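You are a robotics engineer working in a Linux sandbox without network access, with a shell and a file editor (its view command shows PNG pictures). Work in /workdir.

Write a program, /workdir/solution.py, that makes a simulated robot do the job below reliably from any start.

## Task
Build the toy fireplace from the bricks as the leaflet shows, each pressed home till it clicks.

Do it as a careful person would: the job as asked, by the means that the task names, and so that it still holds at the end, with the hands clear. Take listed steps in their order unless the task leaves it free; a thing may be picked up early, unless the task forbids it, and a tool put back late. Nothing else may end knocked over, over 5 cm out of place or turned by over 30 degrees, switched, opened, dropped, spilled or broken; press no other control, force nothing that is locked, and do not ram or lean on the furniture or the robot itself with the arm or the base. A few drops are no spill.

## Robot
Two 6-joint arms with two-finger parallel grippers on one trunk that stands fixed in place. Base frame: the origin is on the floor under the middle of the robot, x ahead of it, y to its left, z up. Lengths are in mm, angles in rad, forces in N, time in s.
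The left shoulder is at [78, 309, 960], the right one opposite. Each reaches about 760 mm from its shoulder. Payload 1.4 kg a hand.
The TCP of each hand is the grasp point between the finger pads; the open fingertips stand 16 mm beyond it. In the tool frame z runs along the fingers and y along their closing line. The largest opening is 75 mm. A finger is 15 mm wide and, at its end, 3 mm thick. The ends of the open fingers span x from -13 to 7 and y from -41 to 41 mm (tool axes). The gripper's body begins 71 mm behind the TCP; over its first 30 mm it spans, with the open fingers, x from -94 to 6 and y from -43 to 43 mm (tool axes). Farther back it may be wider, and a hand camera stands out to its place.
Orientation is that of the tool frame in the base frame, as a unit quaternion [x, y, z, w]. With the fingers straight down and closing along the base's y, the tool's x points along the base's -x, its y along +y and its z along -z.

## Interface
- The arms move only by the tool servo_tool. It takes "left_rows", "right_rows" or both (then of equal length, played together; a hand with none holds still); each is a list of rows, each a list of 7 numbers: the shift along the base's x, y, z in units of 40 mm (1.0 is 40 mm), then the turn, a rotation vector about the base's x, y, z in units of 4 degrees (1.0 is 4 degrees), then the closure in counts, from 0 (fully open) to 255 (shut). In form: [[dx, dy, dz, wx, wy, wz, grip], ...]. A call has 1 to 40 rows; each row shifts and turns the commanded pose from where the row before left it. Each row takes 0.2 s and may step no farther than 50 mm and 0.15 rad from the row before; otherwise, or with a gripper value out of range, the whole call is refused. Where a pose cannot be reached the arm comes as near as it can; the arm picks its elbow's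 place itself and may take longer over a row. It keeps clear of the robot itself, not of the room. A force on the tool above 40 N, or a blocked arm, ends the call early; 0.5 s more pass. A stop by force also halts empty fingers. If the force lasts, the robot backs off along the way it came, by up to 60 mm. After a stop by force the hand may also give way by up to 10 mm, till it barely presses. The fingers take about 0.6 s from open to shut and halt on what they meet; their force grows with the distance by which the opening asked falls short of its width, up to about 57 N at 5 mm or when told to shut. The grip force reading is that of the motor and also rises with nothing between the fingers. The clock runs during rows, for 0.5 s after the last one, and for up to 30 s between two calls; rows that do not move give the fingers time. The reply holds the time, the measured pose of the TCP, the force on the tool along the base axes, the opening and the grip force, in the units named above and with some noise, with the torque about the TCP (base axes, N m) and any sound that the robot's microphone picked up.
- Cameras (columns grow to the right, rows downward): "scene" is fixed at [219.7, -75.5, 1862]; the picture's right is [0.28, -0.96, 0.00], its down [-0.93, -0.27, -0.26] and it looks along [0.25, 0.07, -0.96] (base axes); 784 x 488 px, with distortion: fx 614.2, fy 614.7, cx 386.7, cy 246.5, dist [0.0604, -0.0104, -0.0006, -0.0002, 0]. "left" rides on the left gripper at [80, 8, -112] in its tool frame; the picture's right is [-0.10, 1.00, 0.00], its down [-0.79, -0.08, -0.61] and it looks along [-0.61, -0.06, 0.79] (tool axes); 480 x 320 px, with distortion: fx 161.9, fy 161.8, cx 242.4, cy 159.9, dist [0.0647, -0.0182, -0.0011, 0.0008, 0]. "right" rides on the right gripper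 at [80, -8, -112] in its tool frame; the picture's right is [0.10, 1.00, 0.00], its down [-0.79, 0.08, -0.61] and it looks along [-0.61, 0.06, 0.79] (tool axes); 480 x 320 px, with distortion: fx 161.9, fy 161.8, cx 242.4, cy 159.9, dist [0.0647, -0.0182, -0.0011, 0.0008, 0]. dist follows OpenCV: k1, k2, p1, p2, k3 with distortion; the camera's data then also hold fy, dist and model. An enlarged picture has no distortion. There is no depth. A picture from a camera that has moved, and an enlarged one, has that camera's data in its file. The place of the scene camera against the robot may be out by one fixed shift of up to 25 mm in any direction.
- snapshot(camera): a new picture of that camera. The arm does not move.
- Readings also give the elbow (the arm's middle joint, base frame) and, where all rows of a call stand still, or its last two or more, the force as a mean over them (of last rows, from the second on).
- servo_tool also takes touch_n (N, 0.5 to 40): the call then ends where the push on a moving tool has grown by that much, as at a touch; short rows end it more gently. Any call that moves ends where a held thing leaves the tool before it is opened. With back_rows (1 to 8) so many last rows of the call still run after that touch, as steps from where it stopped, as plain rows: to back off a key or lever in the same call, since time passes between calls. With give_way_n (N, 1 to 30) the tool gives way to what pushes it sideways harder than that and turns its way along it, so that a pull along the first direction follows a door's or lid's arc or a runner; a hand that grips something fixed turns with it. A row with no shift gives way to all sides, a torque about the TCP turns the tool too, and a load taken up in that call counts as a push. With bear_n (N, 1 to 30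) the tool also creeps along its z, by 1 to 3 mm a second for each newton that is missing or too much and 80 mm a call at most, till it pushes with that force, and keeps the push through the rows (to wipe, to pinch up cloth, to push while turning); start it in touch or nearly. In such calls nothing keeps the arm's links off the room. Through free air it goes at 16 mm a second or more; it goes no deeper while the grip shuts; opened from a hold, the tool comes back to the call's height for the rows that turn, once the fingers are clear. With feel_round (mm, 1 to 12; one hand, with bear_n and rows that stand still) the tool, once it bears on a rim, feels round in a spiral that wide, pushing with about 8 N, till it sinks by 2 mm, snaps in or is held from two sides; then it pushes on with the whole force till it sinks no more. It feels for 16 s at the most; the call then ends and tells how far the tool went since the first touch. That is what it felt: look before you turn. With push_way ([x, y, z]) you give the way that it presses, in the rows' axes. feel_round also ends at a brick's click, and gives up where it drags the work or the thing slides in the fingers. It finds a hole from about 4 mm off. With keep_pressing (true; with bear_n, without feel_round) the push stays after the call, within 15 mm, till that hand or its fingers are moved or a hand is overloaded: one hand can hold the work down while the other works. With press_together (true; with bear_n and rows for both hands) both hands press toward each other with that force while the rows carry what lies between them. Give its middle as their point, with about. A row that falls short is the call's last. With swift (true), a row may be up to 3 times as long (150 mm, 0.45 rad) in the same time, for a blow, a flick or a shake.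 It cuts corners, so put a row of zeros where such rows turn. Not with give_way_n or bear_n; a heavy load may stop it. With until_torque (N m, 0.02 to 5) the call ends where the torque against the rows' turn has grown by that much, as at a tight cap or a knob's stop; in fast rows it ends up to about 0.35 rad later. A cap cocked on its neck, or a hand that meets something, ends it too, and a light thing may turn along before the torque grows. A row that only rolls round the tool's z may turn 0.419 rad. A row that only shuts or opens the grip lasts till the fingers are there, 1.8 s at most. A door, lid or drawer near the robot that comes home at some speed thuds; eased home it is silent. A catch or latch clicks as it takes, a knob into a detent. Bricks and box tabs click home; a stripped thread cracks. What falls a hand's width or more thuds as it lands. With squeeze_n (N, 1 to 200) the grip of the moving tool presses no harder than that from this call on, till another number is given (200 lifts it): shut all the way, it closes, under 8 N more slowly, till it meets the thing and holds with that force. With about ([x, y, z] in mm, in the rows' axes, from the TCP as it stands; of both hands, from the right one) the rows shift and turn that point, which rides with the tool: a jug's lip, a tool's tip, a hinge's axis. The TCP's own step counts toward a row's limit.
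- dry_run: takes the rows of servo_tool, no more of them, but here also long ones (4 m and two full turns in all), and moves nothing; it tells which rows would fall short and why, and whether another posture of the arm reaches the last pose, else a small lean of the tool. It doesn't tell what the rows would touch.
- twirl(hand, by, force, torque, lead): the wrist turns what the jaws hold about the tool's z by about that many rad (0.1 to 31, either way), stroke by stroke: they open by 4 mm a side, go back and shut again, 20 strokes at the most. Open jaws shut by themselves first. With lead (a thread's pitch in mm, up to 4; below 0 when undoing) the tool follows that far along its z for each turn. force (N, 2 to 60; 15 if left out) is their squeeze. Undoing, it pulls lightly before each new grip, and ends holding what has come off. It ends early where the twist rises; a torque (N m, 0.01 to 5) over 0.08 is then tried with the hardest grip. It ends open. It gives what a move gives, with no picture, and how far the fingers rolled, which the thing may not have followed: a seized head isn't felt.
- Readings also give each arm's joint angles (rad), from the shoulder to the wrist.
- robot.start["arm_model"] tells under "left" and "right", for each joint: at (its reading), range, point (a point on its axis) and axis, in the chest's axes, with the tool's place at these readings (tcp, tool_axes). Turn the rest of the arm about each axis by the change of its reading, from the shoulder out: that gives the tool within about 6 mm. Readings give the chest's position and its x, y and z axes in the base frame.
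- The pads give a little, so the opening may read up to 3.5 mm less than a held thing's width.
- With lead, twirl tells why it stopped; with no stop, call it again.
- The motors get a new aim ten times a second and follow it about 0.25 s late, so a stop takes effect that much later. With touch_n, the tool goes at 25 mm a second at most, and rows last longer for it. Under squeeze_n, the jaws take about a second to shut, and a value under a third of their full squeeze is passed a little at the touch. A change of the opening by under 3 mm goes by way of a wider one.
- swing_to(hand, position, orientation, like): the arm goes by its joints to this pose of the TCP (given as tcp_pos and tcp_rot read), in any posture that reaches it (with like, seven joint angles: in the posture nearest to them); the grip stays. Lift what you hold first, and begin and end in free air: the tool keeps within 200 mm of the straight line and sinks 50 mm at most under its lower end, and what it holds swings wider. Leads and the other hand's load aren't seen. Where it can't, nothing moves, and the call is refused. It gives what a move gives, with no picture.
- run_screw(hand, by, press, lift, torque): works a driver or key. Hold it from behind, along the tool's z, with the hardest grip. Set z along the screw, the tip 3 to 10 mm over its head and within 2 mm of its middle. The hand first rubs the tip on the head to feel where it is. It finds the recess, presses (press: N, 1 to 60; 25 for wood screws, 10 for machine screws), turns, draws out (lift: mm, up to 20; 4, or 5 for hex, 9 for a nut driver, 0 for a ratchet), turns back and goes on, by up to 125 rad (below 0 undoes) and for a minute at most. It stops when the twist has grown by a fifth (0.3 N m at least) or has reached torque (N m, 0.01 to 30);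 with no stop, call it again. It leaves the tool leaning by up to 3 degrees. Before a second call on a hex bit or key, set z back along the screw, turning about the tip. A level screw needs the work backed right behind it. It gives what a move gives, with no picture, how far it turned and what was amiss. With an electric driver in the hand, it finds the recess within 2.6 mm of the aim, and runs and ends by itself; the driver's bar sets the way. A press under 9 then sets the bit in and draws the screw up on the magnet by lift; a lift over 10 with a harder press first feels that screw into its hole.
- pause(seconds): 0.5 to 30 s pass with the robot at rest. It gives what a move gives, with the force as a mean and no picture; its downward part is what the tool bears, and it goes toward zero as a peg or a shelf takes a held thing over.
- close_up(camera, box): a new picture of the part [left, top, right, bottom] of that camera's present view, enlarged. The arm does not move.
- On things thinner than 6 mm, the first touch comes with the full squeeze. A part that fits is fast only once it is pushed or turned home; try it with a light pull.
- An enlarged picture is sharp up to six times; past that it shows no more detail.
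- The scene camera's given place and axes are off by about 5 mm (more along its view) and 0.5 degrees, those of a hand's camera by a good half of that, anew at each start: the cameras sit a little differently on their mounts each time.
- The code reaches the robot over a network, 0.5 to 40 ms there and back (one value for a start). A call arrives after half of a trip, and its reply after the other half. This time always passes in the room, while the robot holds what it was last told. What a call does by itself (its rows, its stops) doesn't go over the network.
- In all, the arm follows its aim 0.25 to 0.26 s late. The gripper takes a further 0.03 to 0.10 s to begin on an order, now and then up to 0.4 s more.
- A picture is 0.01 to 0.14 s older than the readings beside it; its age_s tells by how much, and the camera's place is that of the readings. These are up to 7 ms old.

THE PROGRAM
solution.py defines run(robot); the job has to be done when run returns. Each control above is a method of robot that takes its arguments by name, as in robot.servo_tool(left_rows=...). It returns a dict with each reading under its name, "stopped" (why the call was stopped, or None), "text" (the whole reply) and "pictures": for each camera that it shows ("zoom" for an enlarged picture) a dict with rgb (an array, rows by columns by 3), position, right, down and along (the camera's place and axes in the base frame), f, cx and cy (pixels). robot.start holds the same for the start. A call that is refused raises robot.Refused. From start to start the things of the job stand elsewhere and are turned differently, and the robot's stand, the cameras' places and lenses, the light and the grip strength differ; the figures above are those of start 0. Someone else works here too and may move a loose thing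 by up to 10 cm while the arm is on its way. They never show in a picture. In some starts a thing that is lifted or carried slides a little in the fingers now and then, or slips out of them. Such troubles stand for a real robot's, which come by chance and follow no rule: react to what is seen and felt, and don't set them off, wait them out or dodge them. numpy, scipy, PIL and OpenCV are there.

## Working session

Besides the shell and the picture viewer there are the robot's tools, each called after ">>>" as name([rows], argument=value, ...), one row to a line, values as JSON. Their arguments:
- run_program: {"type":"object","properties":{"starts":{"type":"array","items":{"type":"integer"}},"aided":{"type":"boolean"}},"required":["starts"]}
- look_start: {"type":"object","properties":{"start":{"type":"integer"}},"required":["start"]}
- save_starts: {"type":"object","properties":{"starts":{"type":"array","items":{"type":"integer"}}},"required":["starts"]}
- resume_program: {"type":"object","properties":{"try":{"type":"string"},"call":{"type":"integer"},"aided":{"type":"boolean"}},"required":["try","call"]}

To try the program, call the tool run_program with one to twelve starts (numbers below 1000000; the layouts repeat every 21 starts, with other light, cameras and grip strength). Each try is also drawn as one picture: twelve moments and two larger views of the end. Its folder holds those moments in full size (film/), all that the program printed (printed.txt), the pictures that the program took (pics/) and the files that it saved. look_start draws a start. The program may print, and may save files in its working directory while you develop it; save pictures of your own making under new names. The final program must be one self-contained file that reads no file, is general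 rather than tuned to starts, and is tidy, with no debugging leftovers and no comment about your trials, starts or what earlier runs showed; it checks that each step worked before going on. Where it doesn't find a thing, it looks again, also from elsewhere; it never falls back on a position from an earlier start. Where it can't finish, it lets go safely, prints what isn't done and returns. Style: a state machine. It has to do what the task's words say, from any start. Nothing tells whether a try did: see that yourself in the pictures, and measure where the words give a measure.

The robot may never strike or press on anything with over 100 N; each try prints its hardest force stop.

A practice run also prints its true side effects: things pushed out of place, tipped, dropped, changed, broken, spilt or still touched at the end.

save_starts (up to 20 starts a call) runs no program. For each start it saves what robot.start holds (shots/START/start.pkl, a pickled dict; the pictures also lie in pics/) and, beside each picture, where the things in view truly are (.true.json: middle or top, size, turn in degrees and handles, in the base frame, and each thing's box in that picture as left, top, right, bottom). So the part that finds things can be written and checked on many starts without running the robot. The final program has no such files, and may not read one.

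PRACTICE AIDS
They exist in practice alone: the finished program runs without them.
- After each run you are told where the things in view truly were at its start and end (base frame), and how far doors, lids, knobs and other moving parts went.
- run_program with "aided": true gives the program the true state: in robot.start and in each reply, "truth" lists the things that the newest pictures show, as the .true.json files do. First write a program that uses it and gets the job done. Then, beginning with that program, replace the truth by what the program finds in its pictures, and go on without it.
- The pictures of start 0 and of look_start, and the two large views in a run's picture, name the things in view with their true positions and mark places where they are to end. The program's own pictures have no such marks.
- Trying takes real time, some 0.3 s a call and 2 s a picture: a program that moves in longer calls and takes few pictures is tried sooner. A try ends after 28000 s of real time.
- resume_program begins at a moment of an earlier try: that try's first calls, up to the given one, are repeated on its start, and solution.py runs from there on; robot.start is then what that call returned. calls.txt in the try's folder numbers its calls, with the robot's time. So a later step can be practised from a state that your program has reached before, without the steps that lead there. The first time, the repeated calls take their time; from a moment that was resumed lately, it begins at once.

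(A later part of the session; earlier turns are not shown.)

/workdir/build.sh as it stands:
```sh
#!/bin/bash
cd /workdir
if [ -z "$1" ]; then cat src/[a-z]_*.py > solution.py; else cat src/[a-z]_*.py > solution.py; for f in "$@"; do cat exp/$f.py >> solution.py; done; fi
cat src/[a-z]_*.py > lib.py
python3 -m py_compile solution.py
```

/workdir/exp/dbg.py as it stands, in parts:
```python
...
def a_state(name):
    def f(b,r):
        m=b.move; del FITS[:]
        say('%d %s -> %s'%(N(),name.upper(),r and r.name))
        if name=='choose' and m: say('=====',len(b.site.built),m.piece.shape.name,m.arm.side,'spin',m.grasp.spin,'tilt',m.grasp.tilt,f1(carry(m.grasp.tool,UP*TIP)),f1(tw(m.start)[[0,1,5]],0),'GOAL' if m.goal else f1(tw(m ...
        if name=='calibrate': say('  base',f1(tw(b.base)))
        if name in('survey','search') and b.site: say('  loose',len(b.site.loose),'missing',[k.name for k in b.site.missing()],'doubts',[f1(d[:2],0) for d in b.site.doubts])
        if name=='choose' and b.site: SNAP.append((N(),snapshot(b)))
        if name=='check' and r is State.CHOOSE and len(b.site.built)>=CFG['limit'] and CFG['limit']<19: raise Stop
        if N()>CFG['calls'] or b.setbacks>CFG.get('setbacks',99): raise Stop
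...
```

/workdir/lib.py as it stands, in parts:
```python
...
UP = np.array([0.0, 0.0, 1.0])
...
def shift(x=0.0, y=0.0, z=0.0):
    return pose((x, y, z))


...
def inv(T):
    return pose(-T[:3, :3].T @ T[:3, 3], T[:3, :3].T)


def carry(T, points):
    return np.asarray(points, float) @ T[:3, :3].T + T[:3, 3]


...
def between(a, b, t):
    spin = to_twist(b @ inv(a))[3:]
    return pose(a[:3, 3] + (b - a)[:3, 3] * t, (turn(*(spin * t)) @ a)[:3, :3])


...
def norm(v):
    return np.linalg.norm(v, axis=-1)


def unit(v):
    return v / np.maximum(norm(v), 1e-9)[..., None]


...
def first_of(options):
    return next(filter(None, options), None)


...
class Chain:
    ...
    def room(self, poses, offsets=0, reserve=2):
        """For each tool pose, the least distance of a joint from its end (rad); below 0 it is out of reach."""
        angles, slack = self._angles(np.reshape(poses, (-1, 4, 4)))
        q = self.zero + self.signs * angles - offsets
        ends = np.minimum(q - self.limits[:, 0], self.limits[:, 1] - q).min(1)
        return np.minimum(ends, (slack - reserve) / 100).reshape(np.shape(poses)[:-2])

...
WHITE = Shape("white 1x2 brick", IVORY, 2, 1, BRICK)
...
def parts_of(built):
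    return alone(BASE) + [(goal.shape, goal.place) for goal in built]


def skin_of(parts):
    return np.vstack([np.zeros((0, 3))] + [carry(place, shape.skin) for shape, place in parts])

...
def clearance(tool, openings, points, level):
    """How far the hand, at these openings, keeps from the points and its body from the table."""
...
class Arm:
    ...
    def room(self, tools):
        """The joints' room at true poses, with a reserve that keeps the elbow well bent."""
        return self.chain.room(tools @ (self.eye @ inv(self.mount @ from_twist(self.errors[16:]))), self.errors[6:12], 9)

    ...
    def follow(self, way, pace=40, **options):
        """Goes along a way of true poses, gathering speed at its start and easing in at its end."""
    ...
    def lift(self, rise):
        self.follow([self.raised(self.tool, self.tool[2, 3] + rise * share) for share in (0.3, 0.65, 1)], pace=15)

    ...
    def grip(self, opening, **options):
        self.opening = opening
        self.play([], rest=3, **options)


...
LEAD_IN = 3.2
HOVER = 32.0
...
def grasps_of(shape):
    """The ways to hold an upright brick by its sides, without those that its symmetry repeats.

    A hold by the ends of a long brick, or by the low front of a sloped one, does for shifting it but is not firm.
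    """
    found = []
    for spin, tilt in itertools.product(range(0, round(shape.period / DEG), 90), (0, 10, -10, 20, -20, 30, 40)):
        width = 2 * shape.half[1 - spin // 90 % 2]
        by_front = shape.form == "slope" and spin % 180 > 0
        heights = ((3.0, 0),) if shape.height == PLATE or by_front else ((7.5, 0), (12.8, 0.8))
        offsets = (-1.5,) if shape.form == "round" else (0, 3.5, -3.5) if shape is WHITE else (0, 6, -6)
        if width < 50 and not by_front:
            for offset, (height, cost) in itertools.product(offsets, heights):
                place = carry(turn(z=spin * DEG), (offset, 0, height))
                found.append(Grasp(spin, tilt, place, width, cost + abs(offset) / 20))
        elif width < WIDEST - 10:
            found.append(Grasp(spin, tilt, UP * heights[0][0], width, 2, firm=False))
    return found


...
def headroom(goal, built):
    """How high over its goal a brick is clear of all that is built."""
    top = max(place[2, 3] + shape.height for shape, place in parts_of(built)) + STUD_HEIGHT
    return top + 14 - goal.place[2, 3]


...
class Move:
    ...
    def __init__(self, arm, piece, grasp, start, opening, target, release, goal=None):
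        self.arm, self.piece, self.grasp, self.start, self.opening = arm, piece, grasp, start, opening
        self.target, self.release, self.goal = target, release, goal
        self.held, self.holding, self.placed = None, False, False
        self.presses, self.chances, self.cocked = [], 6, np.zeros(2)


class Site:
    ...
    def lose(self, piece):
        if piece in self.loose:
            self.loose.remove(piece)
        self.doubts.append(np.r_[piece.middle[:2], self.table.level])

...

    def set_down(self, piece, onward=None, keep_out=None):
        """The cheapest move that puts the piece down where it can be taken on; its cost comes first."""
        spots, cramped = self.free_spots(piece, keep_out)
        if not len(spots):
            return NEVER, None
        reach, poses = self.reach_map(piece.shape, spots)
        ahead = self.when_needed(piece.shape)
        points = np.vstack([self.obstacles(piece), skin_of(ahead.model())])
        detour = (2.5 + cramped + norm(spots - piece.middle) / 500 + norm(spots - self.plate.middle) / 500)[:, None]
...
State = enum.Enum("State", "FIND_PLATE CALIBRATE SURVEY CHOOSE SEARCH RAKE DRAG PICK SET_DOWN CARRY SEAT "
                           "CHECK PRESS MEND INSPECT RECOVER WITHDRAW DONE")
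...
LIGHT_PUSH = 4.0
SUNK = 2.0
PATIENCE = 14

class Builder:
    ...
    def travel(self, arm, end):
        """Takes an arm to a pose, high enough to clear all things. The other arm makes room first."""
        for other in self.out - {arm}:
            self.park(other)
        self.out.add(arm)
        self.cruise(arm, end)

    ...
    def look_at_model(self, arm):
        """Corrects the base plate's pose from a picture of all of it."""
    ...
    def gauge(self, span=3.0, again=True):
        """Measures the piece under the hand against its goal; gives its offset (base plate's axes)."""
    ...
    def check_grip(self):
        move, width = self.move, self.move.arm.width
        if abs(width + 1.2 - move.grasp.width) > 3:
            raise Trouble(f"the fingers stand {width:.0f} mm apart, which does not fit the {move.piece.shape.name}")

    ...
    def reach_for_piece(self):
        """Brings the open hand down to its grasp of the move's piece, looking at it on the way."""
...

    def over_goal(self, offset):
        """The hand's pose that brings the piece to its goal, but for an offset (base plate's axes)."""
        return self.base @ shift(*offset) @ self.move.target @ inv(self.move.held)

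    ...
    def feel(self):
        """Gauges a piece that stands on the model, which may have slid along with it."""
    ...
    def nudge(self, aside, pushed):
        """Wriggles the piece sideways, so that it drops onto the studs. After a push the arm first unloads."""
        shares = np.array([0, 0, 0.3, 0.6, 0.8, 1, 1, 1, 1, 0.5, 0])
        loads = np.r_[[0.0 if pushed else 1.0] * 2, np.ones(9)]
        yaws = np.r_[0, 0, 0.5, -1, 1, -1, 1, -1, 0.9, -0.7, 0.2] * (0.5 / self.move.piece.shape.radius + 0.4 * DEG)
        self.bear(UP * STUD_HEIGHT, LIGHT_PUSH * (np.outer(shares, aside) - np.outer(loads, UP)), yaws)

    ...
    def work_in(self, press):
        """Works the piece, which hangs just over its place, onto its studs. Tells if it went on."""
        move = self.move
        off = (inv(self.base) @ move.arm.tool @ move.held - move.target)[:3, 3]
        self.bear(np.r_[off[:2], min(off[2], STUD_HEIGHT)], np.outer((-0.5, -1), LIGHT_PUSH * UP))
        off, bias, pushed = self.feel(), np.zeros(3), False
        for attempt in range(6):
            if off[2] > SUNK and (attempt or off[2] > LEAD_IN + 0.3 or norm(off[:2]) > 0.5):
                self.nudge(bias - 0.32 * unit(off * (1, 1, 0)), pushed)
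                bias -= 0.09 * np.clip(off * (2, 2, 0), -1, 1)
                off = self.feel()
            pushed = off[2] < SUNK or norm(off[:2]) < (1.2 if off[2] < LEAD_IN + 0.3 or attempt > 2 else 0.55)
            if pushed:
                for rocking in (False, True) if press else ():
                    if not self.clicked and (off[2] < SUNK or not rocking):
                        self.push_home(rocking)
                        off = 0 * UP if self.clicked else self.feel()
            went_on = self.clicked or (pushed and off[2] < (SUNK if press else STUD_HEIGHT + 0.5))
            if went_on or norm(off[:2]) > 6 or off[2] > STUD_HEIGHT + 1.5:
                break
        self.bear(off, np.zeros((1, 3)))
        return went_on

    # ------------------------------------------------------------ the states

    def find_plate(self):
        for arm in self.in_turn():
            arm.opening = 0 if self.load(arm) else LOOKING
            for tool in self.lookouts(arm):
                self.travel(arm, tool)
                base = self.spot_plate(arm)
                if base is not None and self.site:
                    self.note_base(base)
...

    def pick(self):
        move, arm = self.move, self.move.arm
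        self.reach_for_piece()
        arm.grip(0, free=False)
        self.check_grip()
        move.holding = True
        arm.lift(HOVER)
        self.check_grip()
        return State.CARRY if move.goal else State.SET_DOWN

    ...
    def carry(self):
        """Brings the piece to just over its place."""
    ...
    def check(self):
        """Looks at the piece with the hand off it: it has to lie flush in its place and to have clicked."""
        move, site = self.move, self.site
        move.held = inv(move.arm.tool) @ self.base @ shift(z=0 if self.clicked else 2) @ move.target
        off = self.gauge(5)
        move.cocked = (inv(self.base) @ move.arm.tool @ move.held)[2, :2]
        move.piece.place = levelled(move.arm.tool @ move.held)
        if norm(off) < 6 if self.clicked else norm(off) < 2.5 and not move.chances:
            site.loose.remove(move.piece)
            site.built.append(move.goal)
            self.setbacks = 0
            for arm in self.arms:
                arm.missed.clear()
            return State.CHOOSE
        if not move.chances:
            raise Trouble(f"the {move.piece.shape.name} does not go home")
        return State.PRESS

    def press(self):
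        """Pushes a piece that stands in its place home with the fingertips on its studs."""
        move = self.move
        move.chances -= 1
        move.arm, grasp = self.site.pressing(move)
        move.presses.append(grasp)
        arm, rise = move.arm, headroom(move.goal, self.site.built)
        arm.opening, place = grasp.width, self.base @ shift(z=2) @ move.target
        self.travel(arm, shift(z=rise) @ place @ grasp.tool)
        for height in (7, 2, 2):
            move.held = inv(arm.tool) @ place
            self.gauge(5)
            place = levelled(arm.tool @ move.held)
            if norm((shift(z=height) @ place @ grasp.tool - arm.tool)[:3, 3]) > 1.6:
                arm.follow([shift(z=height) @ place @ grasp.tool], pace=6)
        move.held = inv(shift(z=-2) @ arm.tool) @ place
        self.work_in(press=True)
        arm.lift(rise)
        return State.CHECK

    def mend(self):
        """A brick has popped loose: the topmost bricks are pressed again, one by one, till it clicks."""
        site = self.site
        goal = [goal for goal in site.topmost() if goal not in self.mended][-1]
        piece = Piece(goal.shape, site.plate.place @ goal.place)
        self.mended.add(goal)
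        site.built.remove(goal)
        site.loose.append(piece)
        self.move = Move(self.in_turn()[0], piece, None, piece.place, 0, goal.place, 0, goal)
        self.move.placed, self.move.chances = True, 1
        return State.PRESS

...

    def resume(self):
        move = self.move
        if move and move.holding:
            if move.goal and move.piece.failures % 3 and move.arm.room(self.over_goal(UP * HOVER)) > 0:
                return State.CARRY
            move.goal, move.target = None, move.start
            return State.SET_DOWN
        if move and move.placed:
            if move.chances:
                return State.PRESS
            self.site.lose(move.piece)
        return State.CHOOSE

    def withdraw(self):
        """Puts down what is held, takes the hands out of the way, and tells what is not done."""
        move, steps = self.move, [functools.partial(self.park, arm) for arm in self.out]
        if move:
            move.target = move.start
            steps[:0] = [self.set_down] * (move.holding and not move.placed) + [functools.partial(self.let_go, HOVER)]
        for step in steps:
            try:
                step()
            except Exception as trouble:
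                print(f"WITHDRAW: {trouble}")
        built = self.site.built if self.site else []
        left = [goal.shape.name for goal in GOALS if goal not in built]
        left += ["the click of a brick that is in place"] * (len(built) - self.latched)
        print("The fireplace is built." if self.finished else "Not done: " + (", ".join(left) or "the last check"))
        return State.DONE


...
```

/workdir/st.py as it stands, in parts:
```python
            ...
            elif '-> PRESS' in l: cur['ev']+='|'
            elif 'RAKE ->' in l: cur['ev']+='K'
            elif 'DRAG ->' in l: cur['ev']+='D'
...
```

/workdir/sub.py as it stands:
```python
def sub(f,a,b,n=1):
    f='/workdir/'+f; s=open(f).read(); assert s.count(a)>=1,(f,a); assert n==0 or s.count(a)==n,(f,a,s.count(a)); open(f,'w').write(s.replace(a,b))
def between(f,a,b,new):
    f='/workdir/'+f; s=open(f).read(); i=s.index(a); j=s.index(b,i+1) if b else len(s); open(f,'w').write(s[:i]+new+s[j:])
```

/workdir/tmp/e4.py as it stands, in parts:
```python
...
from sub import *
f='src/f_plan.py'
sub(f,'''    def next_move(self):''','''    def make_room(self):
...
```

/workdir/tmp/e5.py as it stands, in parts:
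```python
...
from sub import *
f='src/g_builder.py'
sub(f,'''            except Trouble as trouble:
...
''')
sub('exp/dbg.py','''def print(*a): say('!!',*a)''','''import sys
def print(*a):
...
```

View /workdir/tmp/a.png

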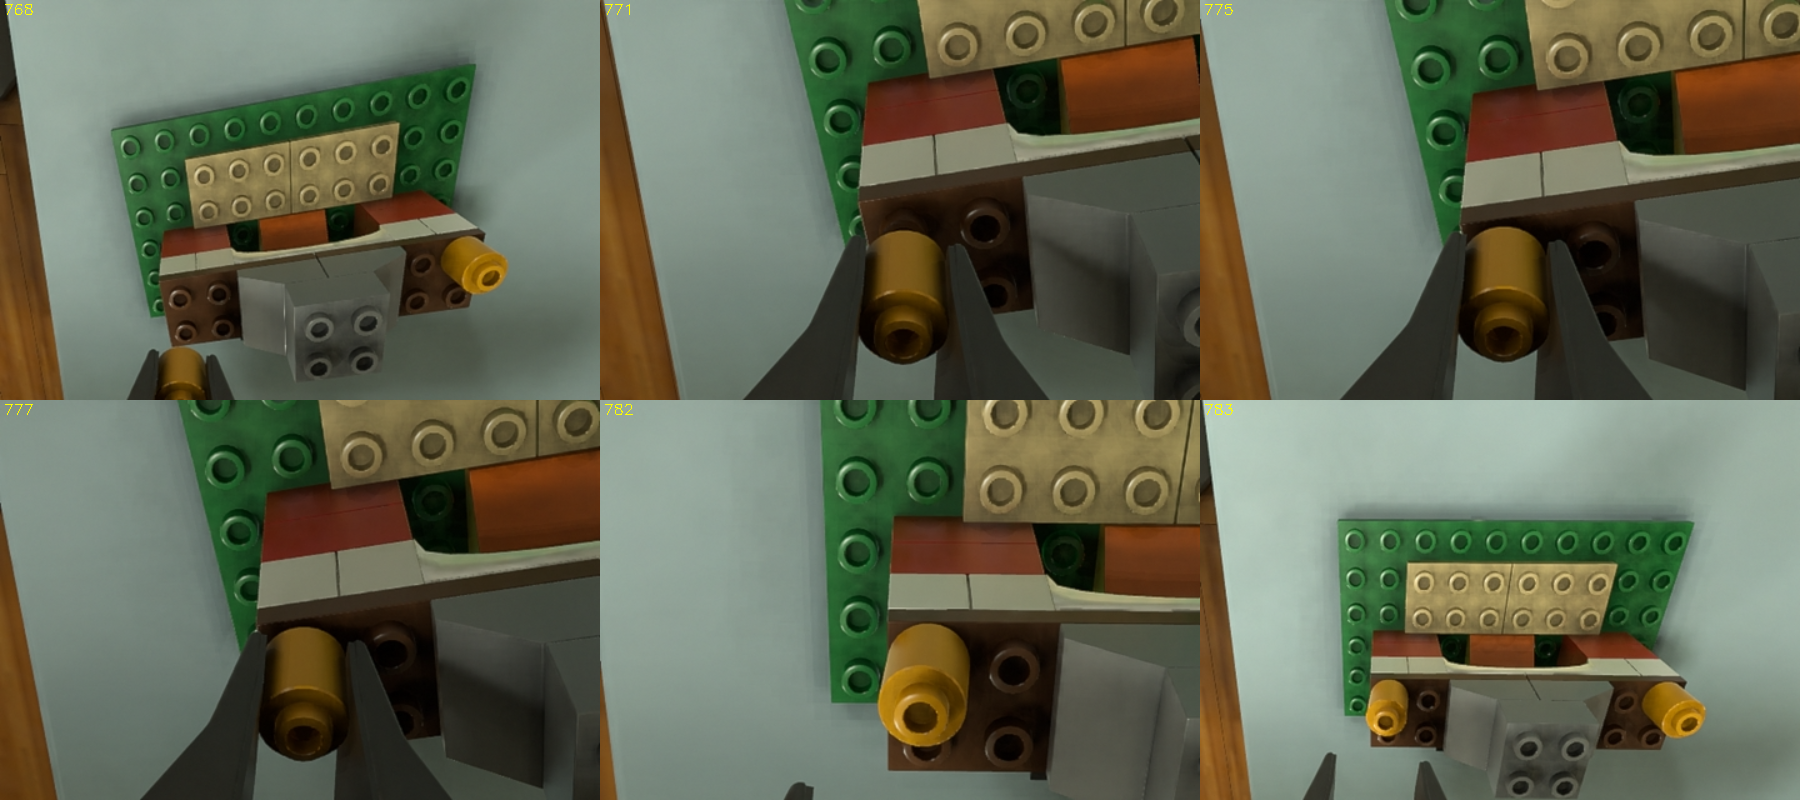

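```bash
cd /workdir && cat src/c_vision.py; cat sl.py; ./py sl.py 018 | cut -c1-260
```

```text
# ---------------------------------------------------------------- fitting models to pictures

class Picture:
    """An enlarged picture, which has no distortion."""

    def __init__(self, data):
        self.rgb = np.ascontiguousarray(data["rgb"])
        self.f, self.centre = float(data["f"]), np.array([data["cx"], data["cy"]]) - 0.5
        self.lens = np.array([[self.f, 0, self.centre[0]], [0, self.f, self.centre[1]], [0, 0, 1]])
        self.size = np.array(self.rgb.shape[1::-1])
        axes = Rotation.from_matrix(np.c_[data["right"], data["down"], data["along"]]).as_matrix()
        self.read = pose(data["position"], axes)
        self.soft = cv2.GaussianBlur(self.rgb.astype(np.float32), (0, 0), 0.7) + 20
        self._maps = None

    def edge_maps(self):
        """For eight directions of the normal, how plain an edge each pixel has."""
        if self._maps is None:
            dx, dy = (cv2.Sobel(np.log(self.soft), cv2.CV_32F, *way) / 8 for way in ((1, 0), (0, 1)))
            xx, yy, xy = (dx * dx).mean(2), (dy * dy).mean(2), (dx * dy).mean(2)
            power = xx + yy + 1e-12
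            plain = power / (power + 0.022 ** 2)
            maps = [plain * np.clip(((xx - yy) * np.cos(a) + 2 * xy * np.sin(a)) / power, -0.2, 1)
                    for a in np.arange(8, dtype=np.float32) * np.float32(np.pi / 4)]
            self._maps = np.array([cv2.GaussianBlur(m, (0, 0), 1.0) for m in maps])
            self._maps[:, [0, -1]] = self._maps[:, :, [0, -1]] = 0
        return self._maps

    def project(self, points):
        return self.centre + self.f * points[..., :2] / np.maximum(points[..., 2:], 1)

    def rays(self, pixels):
        flat = (np.asarray(pixels, float) - self.centre) / self.f
        return np.concatenate([flat, np.ones_like(flat[..., :1])], -1)

    def shows(self, pixels, border=2):
        return ((pixels > border) & (pixels < self.size - 1 - border)).all(-1)

    def slopes(self, pixels, normals, offsets):
        """The strength of an edge across each normal, at each offset along it."""
        along = normals[:, ::-1] * (-1, 1)
        change = level = 0
        for side, way in itertools.product((-1.3, 0, 1.3), (-1, 1)):
            at = (pixels + side * along)[:, None] + (offsets + way * 0.75)[None, :, None] * normals[:, None]
            value = cv2.remap(self.soft, at.astype(np.float32), None, cv2.INTER_LINEAR, borderMode=cv2.BORDER_REPLICATE)
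            change, level = change + way * value / 3, level + value / 6
        return norm(change / level.mean(1, keepdims=True)) / np.sqrt(3)


class Outline:
    """Points on the edges of a body that a picture should show; T takes the body's frame to the camera's."""

    def __init__(self, picture, edges, owner=None, on_stud=None):
        self.picture, self.points, self.tangents, self.owner = picture, edges[:, :3], edges[:, 3:], owner
        self.on_stud = np.zeros(len(edges), bool) if on_stud is None else on_stud

    def __len__(self):
        return len(self.points)

    def drawn(self, T):
        """The edge points in the camera's frame, their pixels, and the edges' normals in the picture."""
        seen = carry(T, self.points)
        pixels = self.picture.project(seen)
        along = unit(self.picture.project(seen + 0.1 * self.tangents @ T[:3, :3].T) - pixels)
        return seen, pixels, along[:, ::-1] * (-1, 1)

    def match(self, pixels, normals, reach):
        """For each point, the offset of the likeliest edge along its normal, and how plain that edge is."""
        step = 0.5 if reach < 4 else 1.0
        offsets = np.arange(-np.ceil(reach) - step, np.ceil(reach) + 1.5 * step, step)
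        s = self.picture.slopes(pixels, normals, offsets)
        before, here, after = s[:, :-2], s[:, 1:-1], s[:, 2:]
        plain = here ** 2 / (here ** 2 + 0.03 ** 2) * ((here >= before) & (here > after))
        best = (plain * np.sqrt(here) * np.exp(-(offsets[1:-1] / reach) ** 2)).argmax(1)
        pick = np.arange(len(s)), best
        bend = np.minimum(before[pick] - 2 * here[pick] + after[pick], -1e-9)
        return offsets[1:-1][best] + step * np.clip((before[pick] - after[pick]) / (2 * bend), -0.5, 0.5), plain[pick]

    def support(self, T):
        """For each point, from 0 to 1, how well the picture bears it out."""
        _, pixels, normals = self.drawn(T)
        offset, plain = self.match(pixels, normals, 2)
        return plain * np.exp(-0.5 * (offset / 1.0) ** 2)

    def refine(self, T, reaches, spread, prior=None):
        """Draws the edges onto the picture's. The spread (mm, rad) ties the pose to the prior."""
        prior = T if prior is None else prior
        stiffness = np.diag(1 / np.asarray(spread, float) ** 2)
        for reach in reaches:
            seen, pixels, normals = self.drawn(T)
            offset, plain = self.match(pixels, normals, reach)
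            pull = np.c_[normals, -dot(normals, seen[:, :2]) / seen[:, 2]] * (self.picture.f / seen[:, 2:])
            pull = pull @ T[:3, :3]
            J = np.c_[pull, np.cross(self.points, pull)]
            strayed, change = to_twist(inv(prior) @ T), np.zeros(6)
            for scale in (reach / 2, reach / 3, reach / 4):
                scale = max(scale, 0.6)
                weight = plain / (1 + ((offset - J @ change) / scale) ** 2) / (3 * scale) ** 2
                self.information = J.T @ (J * weight[:, None]) + stiffness
                change = np.linalg.solve(self.information, J.T @ (weight * offset) - stiffness @ strayed)
            T = T @ from_twist(change)
        return T

    def search(self, T, span, step, turns=(0,), axes=(0, 1, 5), count=1):
        """The best poses on a grid of shifts along two axes and turns about a third (numbered as in a twist)."""
        maps = self.picture.edge_maps()
        grid = np.arange(-int(span / step), int(span / step) + 1) * step
        shifts = np.stack(np.meshgrid(grid, grid, indexing="ij"), -1).reshape(-1, 2).astype(np.float32)
        chosen = np.concatenate([group[np.linspace(0, len(group) - 1, min(len(group), 170)).astype(int)]
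                                 for group in (np.flatnonzero(self.on_stud), np.flatnonzero(~self.on_stud))])
        found = []
        for angle in turns:
            spun = from_twist(np.eye(6)[axes[2]] * angle)
            seen, _, normals = (values[chosen] for values in self.drawn(T @ spun))
            ways = np.round(np.arctan2(normals[:, 1], normals[:, 0]) / np.pi * len(maps)).astype(int) % len(maps)
            moved = seen.astype(np.float32) + (shifts @ T[:3, list(axes[:2])].T.astype(np.float32))[:, None]
            u, v = np.clip(self.picture.project(moved) + 0.5, 0, self.picture.size - 1).astype(int).T
            score = maps[ways[:, None], v, u].mean(0)
            peaks = np.flatnonzero(score >= cv2.dilate(score.reshape(len(grid), -1), np.ones((5, 5))).ravel())
            for k in peaks[np.argsort(-score[peaks])[:count]]:
                found.append((score[k], T @ pose(shifts[k] @ np.eye(3)[list(axes[:2])]) @ spun))
        return [T for _, T in sorted(found, key=lambda item: -item[0])[:count]]


def trace(picture, parts, T, screens=(), margin=1.5):
    """The outline of rigidly joined bricks, (shape, place) each; T takes their frame to the camera's."""
    eye = inv(T)[:3, 3]
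    edges, owner, on_stud = [], [], []
    for index, (shape, place) in enumerate(parts):
        own, flags = shape.edges, shape.on_stud
        if shape.form == "round":
            side = unit(np.cross(carry(inv(place), eye), UP)) * shape.half[0]
            own = np.vstack([own] + [line_samples(s * side, s * side + UP * shape.height, 0.8) for s in (-1, 1)])
            flags = np.r_[flags, np.zeros(len(own) - len(flags), bool)]
        edges.append(np.c_[carry(place, own[:, :3]), own[:, 3:] @ place[:3, :3].T])
        owner.append(np.full(len(own), index))
        on_stud.append(flags)
    edges, owner, on_stud = np.vstack(edges), np.concatenate(owner), np.concatenate(on_stud)
    seen = carry(T, edges[:, :3])
    keep = np.flatnonzero((seen[:, 2] > 20) & picture.shows(picture.project(seen), 4))
    bodies = [(solid.moved(T @ place), -0.12) for shape, place in parts for solid in shape.solids]
    for solid, grown in [(screen, margin) for screen in screens] + bodies:
        keep = keep[~solid.hides(seen[keep], grown)]
    studs = np.vstack([carry(place, shape.studs) for shape, place in parts])
    keep = keep[~behind_studs(edges[keep, :3], eye, studs)]
    return Outline(picture, edges[keep], owner[keep], on_stud[keep])


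def behind_studs(points, eye, studs):
    hidden = np.zeros(len(points), bool)
    for level in np.unique(studs[:, 2].round(1)):
        row = studs[np.abs(studs[:, 2] - level) < 0.1]
        near = np.flatnonzero((points[:, 2] < level + STUD_HEIGHT - 0.2) & (points[:, 2] > level - 25))
        p = points[near]
        run = (eye - p)[:, :2] / np.maximum(eye[2] - p[:, 2:], 1)
        to = row[None, :, :2] - p[:, None, :2]
        rise = dot(to, run[:, None]) / np.maximum(dot(run, run), 1e-9)[:, None]
        rise = np.clip(rise, np.maximum(level - p[:, 2:], 0), level + STUD_HEIGHT - p[:, 2:])
        hidden[near] |= (norm(to - rise[..., None] * run[:, None]) < STUD_RADIUS - 0.1).any(1)
    return hidden


def fingertip_edges(side, width):
    """The outline of the end of one finger as the hand's camera sees it, in the tool frame."""
    strokes = [((6, 2.9, 14.5), (6, 7.6, -11.5), 1.0), ((6, 0.7, 16), (6, 2.2, 16), 0.1),
               ((5, 0, 16.3), (-6, 0, 16.3), 0.5)]
    place = lambda p: np.array([p[0], side * (width / 2 + p[1]), p[2]])
    return np.vstack([line_samples(place(a), place(b), spacing) for a, b, spacing in strokes])


def find_fingers(picture, mount, width):
    """The camera's true pose on the hand, from where it sees the fingertips; None if they are not plain."""
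    T, rows, sums = inv(mount), [], []
    for side in (-1, 1):
        outline = Outline(picture, fingertip_edges(side, width))
        tip = np.array([6, side * (width / 2 + 1.5), 16])
        ray = unit(carry(outline.search(T, 9, 0.2)[0], tip))
        across = np.eye(3) - np.outer(ray, ray)
        rows.append(across)
        sums.append(-across @ T[:3, :3] @ tip)
    T = pose(np.linalg.lstsq(np.vstack(rows), np.concatenate(sums), rcond=None)[0], T[:3, :3])
    outline = Outline(picture, np.vstack([fingertip_edges(side, width) for side in (-1, 1)]))
    T = outline.refine(T, (5, 3, 2, 2), (3, 3, 3, 0.003, 1e-4, 0.003))
    if outline.support(T).mean() > 0.6 and norm(inv(T)[:3, 3] - mount[:3, 3]) < 14:
        return inv(T)
    return None


def green_mask(rgb):
    r, g, b = np.moveaxis(cv2.GaussianBlur(rgb, (0, 0), 1).astype(np.float32), 2, 0)
    mask = ((g > 1.25 * r + 3) & (g > 1.3 * b + 3) & (g * g > 2.2 * r * b)).astype(np.uint8)
    return cv2.morphologyEx(mask, cv2.MORPH_CLOSE, np.ones((3, 3)))


def on_level(picture, camera, pixels, z):
    """Where the rays through the pixels meet the level z."""
    rays = picture.rays(pixels) @ camera[:3, :3].T
    return camera[:3, 3] + rays * ((z - camera[2, 3]) / np.minimum(rays[..., 2:], -1e-3))


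def find_base(picture, camera, screens, built=()):
    """The base plate's pose in the camera's frame, from its colour and corners; None if not seen."""
    count, labels, stats, _ = cv2.connectedComponentsWithStats(green_mask(picture.rgb))
    level = camera[2, 3] - 300
    corners = np.c_[np.array([(-1, -1), (1, -1), (1, 1), (-1, 1)]) * (BASE.half + 1), np.full(4, 4.0)]
    for label in 1 + np.argsort(-stats[1:, cv2.CC_STAT_AREA])[:2]:
        hull = cv2.convexHull(cv2.findNonZero((labels == label).astype(np.uint8)))
        if len(hull) < 5:
            continue
        flat = on_level(picture, camera, hull[:, 0], level)[:, :2].astype(np.float32)
        middle, size, angle = cv2.minAreaRect(flat)
        if not 1.25 * min(size) < max(size) < 2.2 * min(size):
            continue
        T = inv(camera) @ shift(*middle, level) @ turn(z=(angle + 90 * (size[0] < size[1])) * DEG)
        T[:3, 3] *= (2 * BASE.half.sum() + 4) / sum(size)
        T = T @ shift(z=-4)
        quad = cv2.approxPolyN(hull.astype(np.float32), 4).reshape(-1, 2).astype(float)
        drawn = picture.project(carry(T, corners))
        quad = min((np.roll(quad[::way], k, 0) for k in range(4) for way in (1, -1)),
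                   key=lambda q: norm(q - drawn).sum())
        _, spin, place = cv2.solvePnP(corners, quad, picture.lens, None, to_twist(T)[3:].copy(), T[:3, 3].copy(), True)
        for T in (from_twist(np.r_[place.ravel(), spin.ravel()]), T):
            fit = max((fit_parts(picture, parts_of(built), T @ twin, screens, 5, (30, 30, 30, 0.3, 0.3, 0.3), (7, 6, 5, 4))
                       for twin in BASE.twins[:2 if built else 1]), key=lambda fit: fit.quality)
            if fit.quality > 0.7 and lean_of(camera @ fit.T) < 12 * DEG:
                return fit.T
    return None


class Fit:
    def __init__(self, T, outline):
        self.T, self.outline = T, outline
        self.support = outline.support(T) if len(outline) > 20 else np.zeros(len(outline))
        self.quality = self.support.mean() if len(outline) > 20 else 0.0


def fit_parts(picture, parts, T, screens, span, spread, reaches=(5, 4), turns=(0,), axes=(0, 1, 5), count=1):
    """Searches round the pose T, then refines the best finds; gives the one the picture bears out best."""
    outline = trace(picture, parts, T, screens)
    if len(outline) <= 20:
        return Fit(T, outline)
    if parts[0][0].form == "round":
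        turns, spread = (0,), np.r_[spread[:5], 1e-4]
    step = max(1.5 * carry(T, outline.points)[:, 2].mean() / picture.f, span / 25)
    fits = []
    for start in outline.search(T, span, step, turns, axes, count) if span else [T]:
        guess = start
        for stage in (tuple(reaches) + (3,), (3, 2, 2, 1.5)):
            outline = trace(picture, parts, guess, screens)
            if len(outline) > 20:
                guess = outline.refine(guess, stage, spread, start)
        fits.append(Fit(guess, outline))
    return max(fits, key=lambda fit: fit.quality)

import sys,glob,re,numpy as np
np.set_printoptions(precision=1,suppress=True,linewidth=150)
D=[]
for pre in sys.argv[1:]:
  for d in sorted(glob.glob('/workdir/runs/%s*'%pre)):
    s=None;h=None
    for l in open(d+'/log.txt'):
        m=re.findall(r'\[([^\]]*)\]',l)
        if l.startswith('====='): name=' '.join(l.split()[2:4]); tilt=int(re.search(r'tilt (\S+)',l).group(1)); h=None
        elif ' sight [' in l: s=np.array(m[1].split(),float)
        elif ' hand [' in l:
            h=np.array(m[1].split(),float)
            if s is not None:
                D.append((tilt,h+s))
                if np.linalg.norm((h+s)[[0,1,2]])>2.3 or np.abs((h+s)[3:5]).max()>2: print(d[-11:],l.split()[0],name,tilt,h+s)
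            s=None
        elif ' H [' in l and h is not None and len(m[-1].split())==6:
            g=np.array(m[-1].split(),float)
            if 2<np.linalg.norm((g-h)[:3])<15 or np.abs(g-h)[3:5].max()>2.5: print('   later',d[-11:],l.split()[0],name,g-h)
            h=g
for t in sorted(set(t for t,_ in D)):
    a=np.array([v[:3] for k,v in D if k==t]); print(t,len(a),a.mean(0),a.std(0))
/018_start0 113 yellow round 40 [-2.2 -1.5  4.1 -0.1 -0.8  0. ]
/018_start0 183 black 1x4 0 [-1.1 -0.4  1.2 -2.2 -0.3  0. ]
/018_start0 498 white arch -20 [ 0.1 -0.8  2.5  0.  -0.1 -0.1]
   later 018_start13 197 orange sloped [ 1.6 -0.1  0.5 -0.2 -4.2  0.4]
   later 018_start13 199 orange sloped [-1.8  0.  -0.5  0.1  4.5 -0.3]
   later 018_start13 201 orange sloped [ 1.6  0.   0.5 -0.1 -3.7  0.1]
   later 018_start13 203 orange sloped [-1.9  0.  -0.5  0.1  4.7 -0.1]
   later 018_start13 742 yellow round [ 2.5 -0.3 -3.  -0.1 -0.6  0. ]
018_start16 415 red 2x2 0 [ 0.9  0.2  2.4 -0.2  0.4 -0.4]
018_start16 441 red 2x2 40 [ 0.4 -0.4  2.8  0.4  0.3  0. ]
018_start16 735 yellow round -20 [-0.5  0.3  2.6 -0.1 -0.1  0. ]
018_start19 124 black 1x4 20 [-1.4 -0.1  2.2  0.1 -1.   0.1]
018_start19 492 white arch -10 [-0.3 -0.2  2.5  0.4  0.4  0.1]
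018_start19 710 yellow round -10 [ 1.5  1.1 -2.4  0.1  1.3  0. ]
/018_start2 373 red 2x2 30 [ 4.3  1.5 -1.1  0.  23.   0. ]
/018_start2 388 red 2x2 10 [ 0.3  1.   2.2 -0.5  0.6 -0. ]
/018_start2 872 yellow round 0 [ 1.3 -1.  -1.9 -0.4 -0.6  0. ]
/018_start9 181 black 1x4 0 [-0.2 -0.3  0.5 -3.2 -0.4 -0.3]
   later /018_start9 185 black 1x4 [ 0.2  1.1 -0.3  2.7 -0.1  0.1]
/018_start9 533 white arch 0 [ 0.4 -0.9  2.3  0.2  0.4 -0. ]
/018_start9 823 yellow round 30 [-0.8 -0.3  2.5  0.2 -0.9  0. ]
-20 4 [-0.2 -0.1  1.9] [0.2 0.4 0.8]
-10 9 [0.4 0.1 0.3] [0.6 0.6 1.3]
0 79 [-0.1 -0.1  0.5] [0.5 0.4 0.7]
10 19 [-0.3  0.1  0.5] [0.4 0.6 0.9]
20 23 [-0.   0.1  0.5] [0.8 0.5 0.6]
30 20 [0.  0.1 0.5] [1.2 0.7 0.7]
40 16 [-0.5 -0.3  0.9] [0.7 0.6 1.1]
```

```bash
cd /workdir && cat > tmp/e6.py <<'EOF'
import sys; sys.path.insert(0,'/workdir')
from sub import *
f='src/f_plan.py'
sub(f,'''        offsets = (-1.5,) if shape.form == "round" else (0, 3.5, -3.5) if shape is WHITE else (0, 6, -6)
''','''        offsets = (0, 3.5, -3.5) if shape is WHITE else (0, 6, -6)
        if shape.form == "round":
            heights, offsets = ((9.5, 0),), (-1.5,)
''')
sub(f,'''        self.presses, self.chances, self.cocked = [], 6, np.zeros(2)''','''        self.carrier, self.presses, self.chances, self.cocked = arm, [], 7, np.zeros(2)''')
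f='src/g_builder.py'
between(f,'''            if off[2] > SUNK and (attempt or''','''            if pushed:''','''            doubtful = attempt or off[2] > LEAD_IN + 0.3 or norm(off[:2]) > 0.5
            if doubtful if off[2] > SUNK else norm(off[:2]) > ASTRAY:
                self.nudge(bias - 0.32 * unit(off * (1, 1, 0)), pushed or off[2] < SUNK)
                bias -= 0.09 * np.clip(off * (2, 2, 0), -1, 1)
                off = self.feel()
            leeway = ASTRAY if off[2] < SUNK else 1.2 if off[2] < LEAD_IN + 0.3 or attempt > 2 else 0.55
            pushed = norm(off[:2]) < leeway
''')
sub(f,'''SUNK = 2.0
''','''SUNK, ASTRAY = 2.0, 1.9
''')
sub(f,'''    def over_goal(self, offset):''','''    def take_hold(self, rise):
        """Shuts the fingers, which brings the piece to the middle between them, and lifts it."""
        move, arm = self.move, self.move.arm
        arm.grip(0, free=False)
        self.check_grip()
        move.held = shift(y=-carry(move.held, move.piece.shape.middle)[1]) @ move.held
        move.holding, move.placed = True, False
        arm.lift(rise)
        self.check_grip()

    def over_goal(self, offset):''')
between(f,'''    def pick(self):''','''    def set_down''','''    def pick(self):
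        self.reach_for_piece()
        self.take_hold(HOVER)
        return State.CARRY if self.move.goal else State.SET_DOWN

''')
between(f,'''        move, site = self.move, self.site
        move.held = inv(move.arm.tool) @ self.base @ shift(z=0 if''','''        move.arm, grasp = self.site.pressing''','''        move = self.move
        move.held = inv(move.arm.tool) @ self.base @ shift(z=0 if self.clicked else 2) @ move.target
        off = self.gauge(5)
        move.cocked = (inv(self.base) @ move.arm.tool @ move.held)[2, :2]
        if norm(off) < 6 if self.clicked else norm(off) < 2.5 and not move.chances:
            return self.tick_off()
        return self.remedy()

    def press(self):
        """Pushes a piece that stands in its place home with the fingertips on its studs."""
        move = self.move
''')
sub(f,'''    def mend(self):''','''    def retake(self):
        """Takes a piece that does not go home off its place, to set it anew."""
        move, built = self.move, self.site.built
        arm = move.arm = move.carrier
        tool, points = shift(z=LEAD_IN) @ move.target @ move.grasp.tool, skin_of(parts_of(built))
        wider = [move.release + extra for extra in (15, 10, 5)]
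        arm.opening = first_of(width for width in wider if clearance(tool, (width,), points, 0) > 2) or move.release
        self.travel(arm, self.base @ shift(z=headroom(move.goal, built) + move.piece.shape.height) @ tool)
        for rise in (move.piece.shape.height + 2, 0):
            self.look_at_model(arm)
            arm.follow([self.base @ shift(z=rise) @ tool], pace=8)
        move.held = inv(move.grasp.tool)
        self.take_hold(headroom(move.goal, built))
        return State.CARRY

    def mend(self):''')
sub(f,'''self.move.placed, self.move.chances = True, 1''','''self.move.placed, self.move.chances = True, 0''')
between(f,'''    def resume(self):''','''    def withdraw''','')
sub(f,'''    # ------------------------------------------------------------ the states
''','''    # ------------------------------------------------------------ choosing the next state

    def tick_off(self):
        self.site.loose.remove(self.move.piece)
        self.site.built.append(self.move.goal)
        self.setbacks = 0
        for arm in self.arms:
            arm.missed.clear()
        return State.CHOOSE

    def remedy(self):
        """What to do about a piece that was let go in its place but is not known to be home."""
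        move = self.move
        if move.chances:
            move.chances -= 1
            return State.RETAKE if move.chances == 3 and not self.clicked else State.PRESS
        if self.clicked:
            return self.tick_off()
        move.piece.place = self.base @ move.target
        self.site.lose(move.piece)
        return State.CHOOSE

    def resume(self):
        """Where to go on after a setback."""
        move = self.move
        if move and move.holding:
            if move.goal and move.piece.failures % 3 and move.arm.room(self.over_goal(UP * HOVER)) > 0:
                return State.CARRY
            move.goal, move.target = None, move.start
            return State.SET_DOWN
        return self.remedy() if move and move.placed else State.CHOOSE

    # ------------------------------------------------------------ the states
''')
sub('exp/dbg.py',"if name=='check' and r is State.CHOOSE","if name=='check' and r is State.CHOOSE and b.site")
sub('st.py',"            elif 'RAKE ->' in l","            elif '-> RETAKE' in l: cur['ev']+='X'\n            elif 'RAKE ->' in l")
EOF
./py tmp/e6.py && ./build.sh rec dbg cfg && ./py -c "import lib" && ./py -m pyflakes lib.py 2>&1 | head; grep -n "def work_in" -A26 src/g_builder.py
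```

```text
python3.13: No module named pyflakes
321:    def work_in(self, press):
322-        """Works the piece, which hangs just over its place, onto its studs. Tells if it went on."""
323-        move = self.move
324-        off = (inv(self.base) @ move.arm.tool @ move.held - move.target)[:3, 3]
325-        self.bear(np.r_[off[:2], min(off[2], STUD_HEIGHT)], np.outer((-0.5, -1), LIGHT_PUSH * UP))
326-        off, bias, pushed = self.feel(), np.zeros(3), False
327-        for attempt in range(6):
328-            doubtful = attempt or off[2] > LEAD_IN + 0.3 or norm(off[:2]) > 0.5
329-            if doubtful if off[2] > SUNK else norm(off[:2]) > ASTRAY:
330-                self.nudge(bias - 0.32 * unit(off * (1, 1, 0)), pushed or off[2] < SUNK)
331-                bias -= 0.09 * np.clip(off * (2, 2, 0), -1, 1)
332-                off = self.feel()
333-            leeway = ASTRAY if off[2] < SUNK else 1.2 if off[2] < LEAD_IN + 0.3 or attempt > 2 else 0.55
334-            pushed = norm(off[:2]) < leeway
335-            if pushed:
336-                for rocking in (False, True) if press else ():
337-                    if not self.clicked and (off[2] < SUNK or not rocking):
338-                        self.push_home(rocking)
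339-                        off = 0 * UP if self.clicked else self.feel()
340-            went_on = self.clicked or (pushed and off[2] < (SUNK if press else STUD_HEIGHT + 0.5))
341-            if went_on or norm(off[:2]) > 6 or off[2] > STUD_HEIGHT + 1.5:
342-                break
343-        self.bear(off, np.zeros((1, 3)))
344-        return went_on
345-
346-    # ------------------------------------------------------------ choosing the next state
347-
```

```bash
cd /workdir && cat > tmp/e7.py <<'EOF'
import sys; sys.path.insert(0,'/workdir')
from sub import *
f='src/g_builder.py'
between(f,'''            if move.holding and arm.width < 5:''','''            if move.holding and not move.placed:''','''            arm.grip(arm.opening, free=False)
            if move.holding and arm.width < 5:
                move.holding, move.piece.place = False, arm.tool @ move.held
                move.placed = bool(move.goal) and norm((move.piece.place - self.base @ move.target)[:2, 3]) < 10
                if not move.placed:
                    self.site.lose(move.piece)
''')
EOF
./py tmp/e7.py && ./build.sh rec dbg cfg && ./py -c "import lib"
```

```text
(no output)
```

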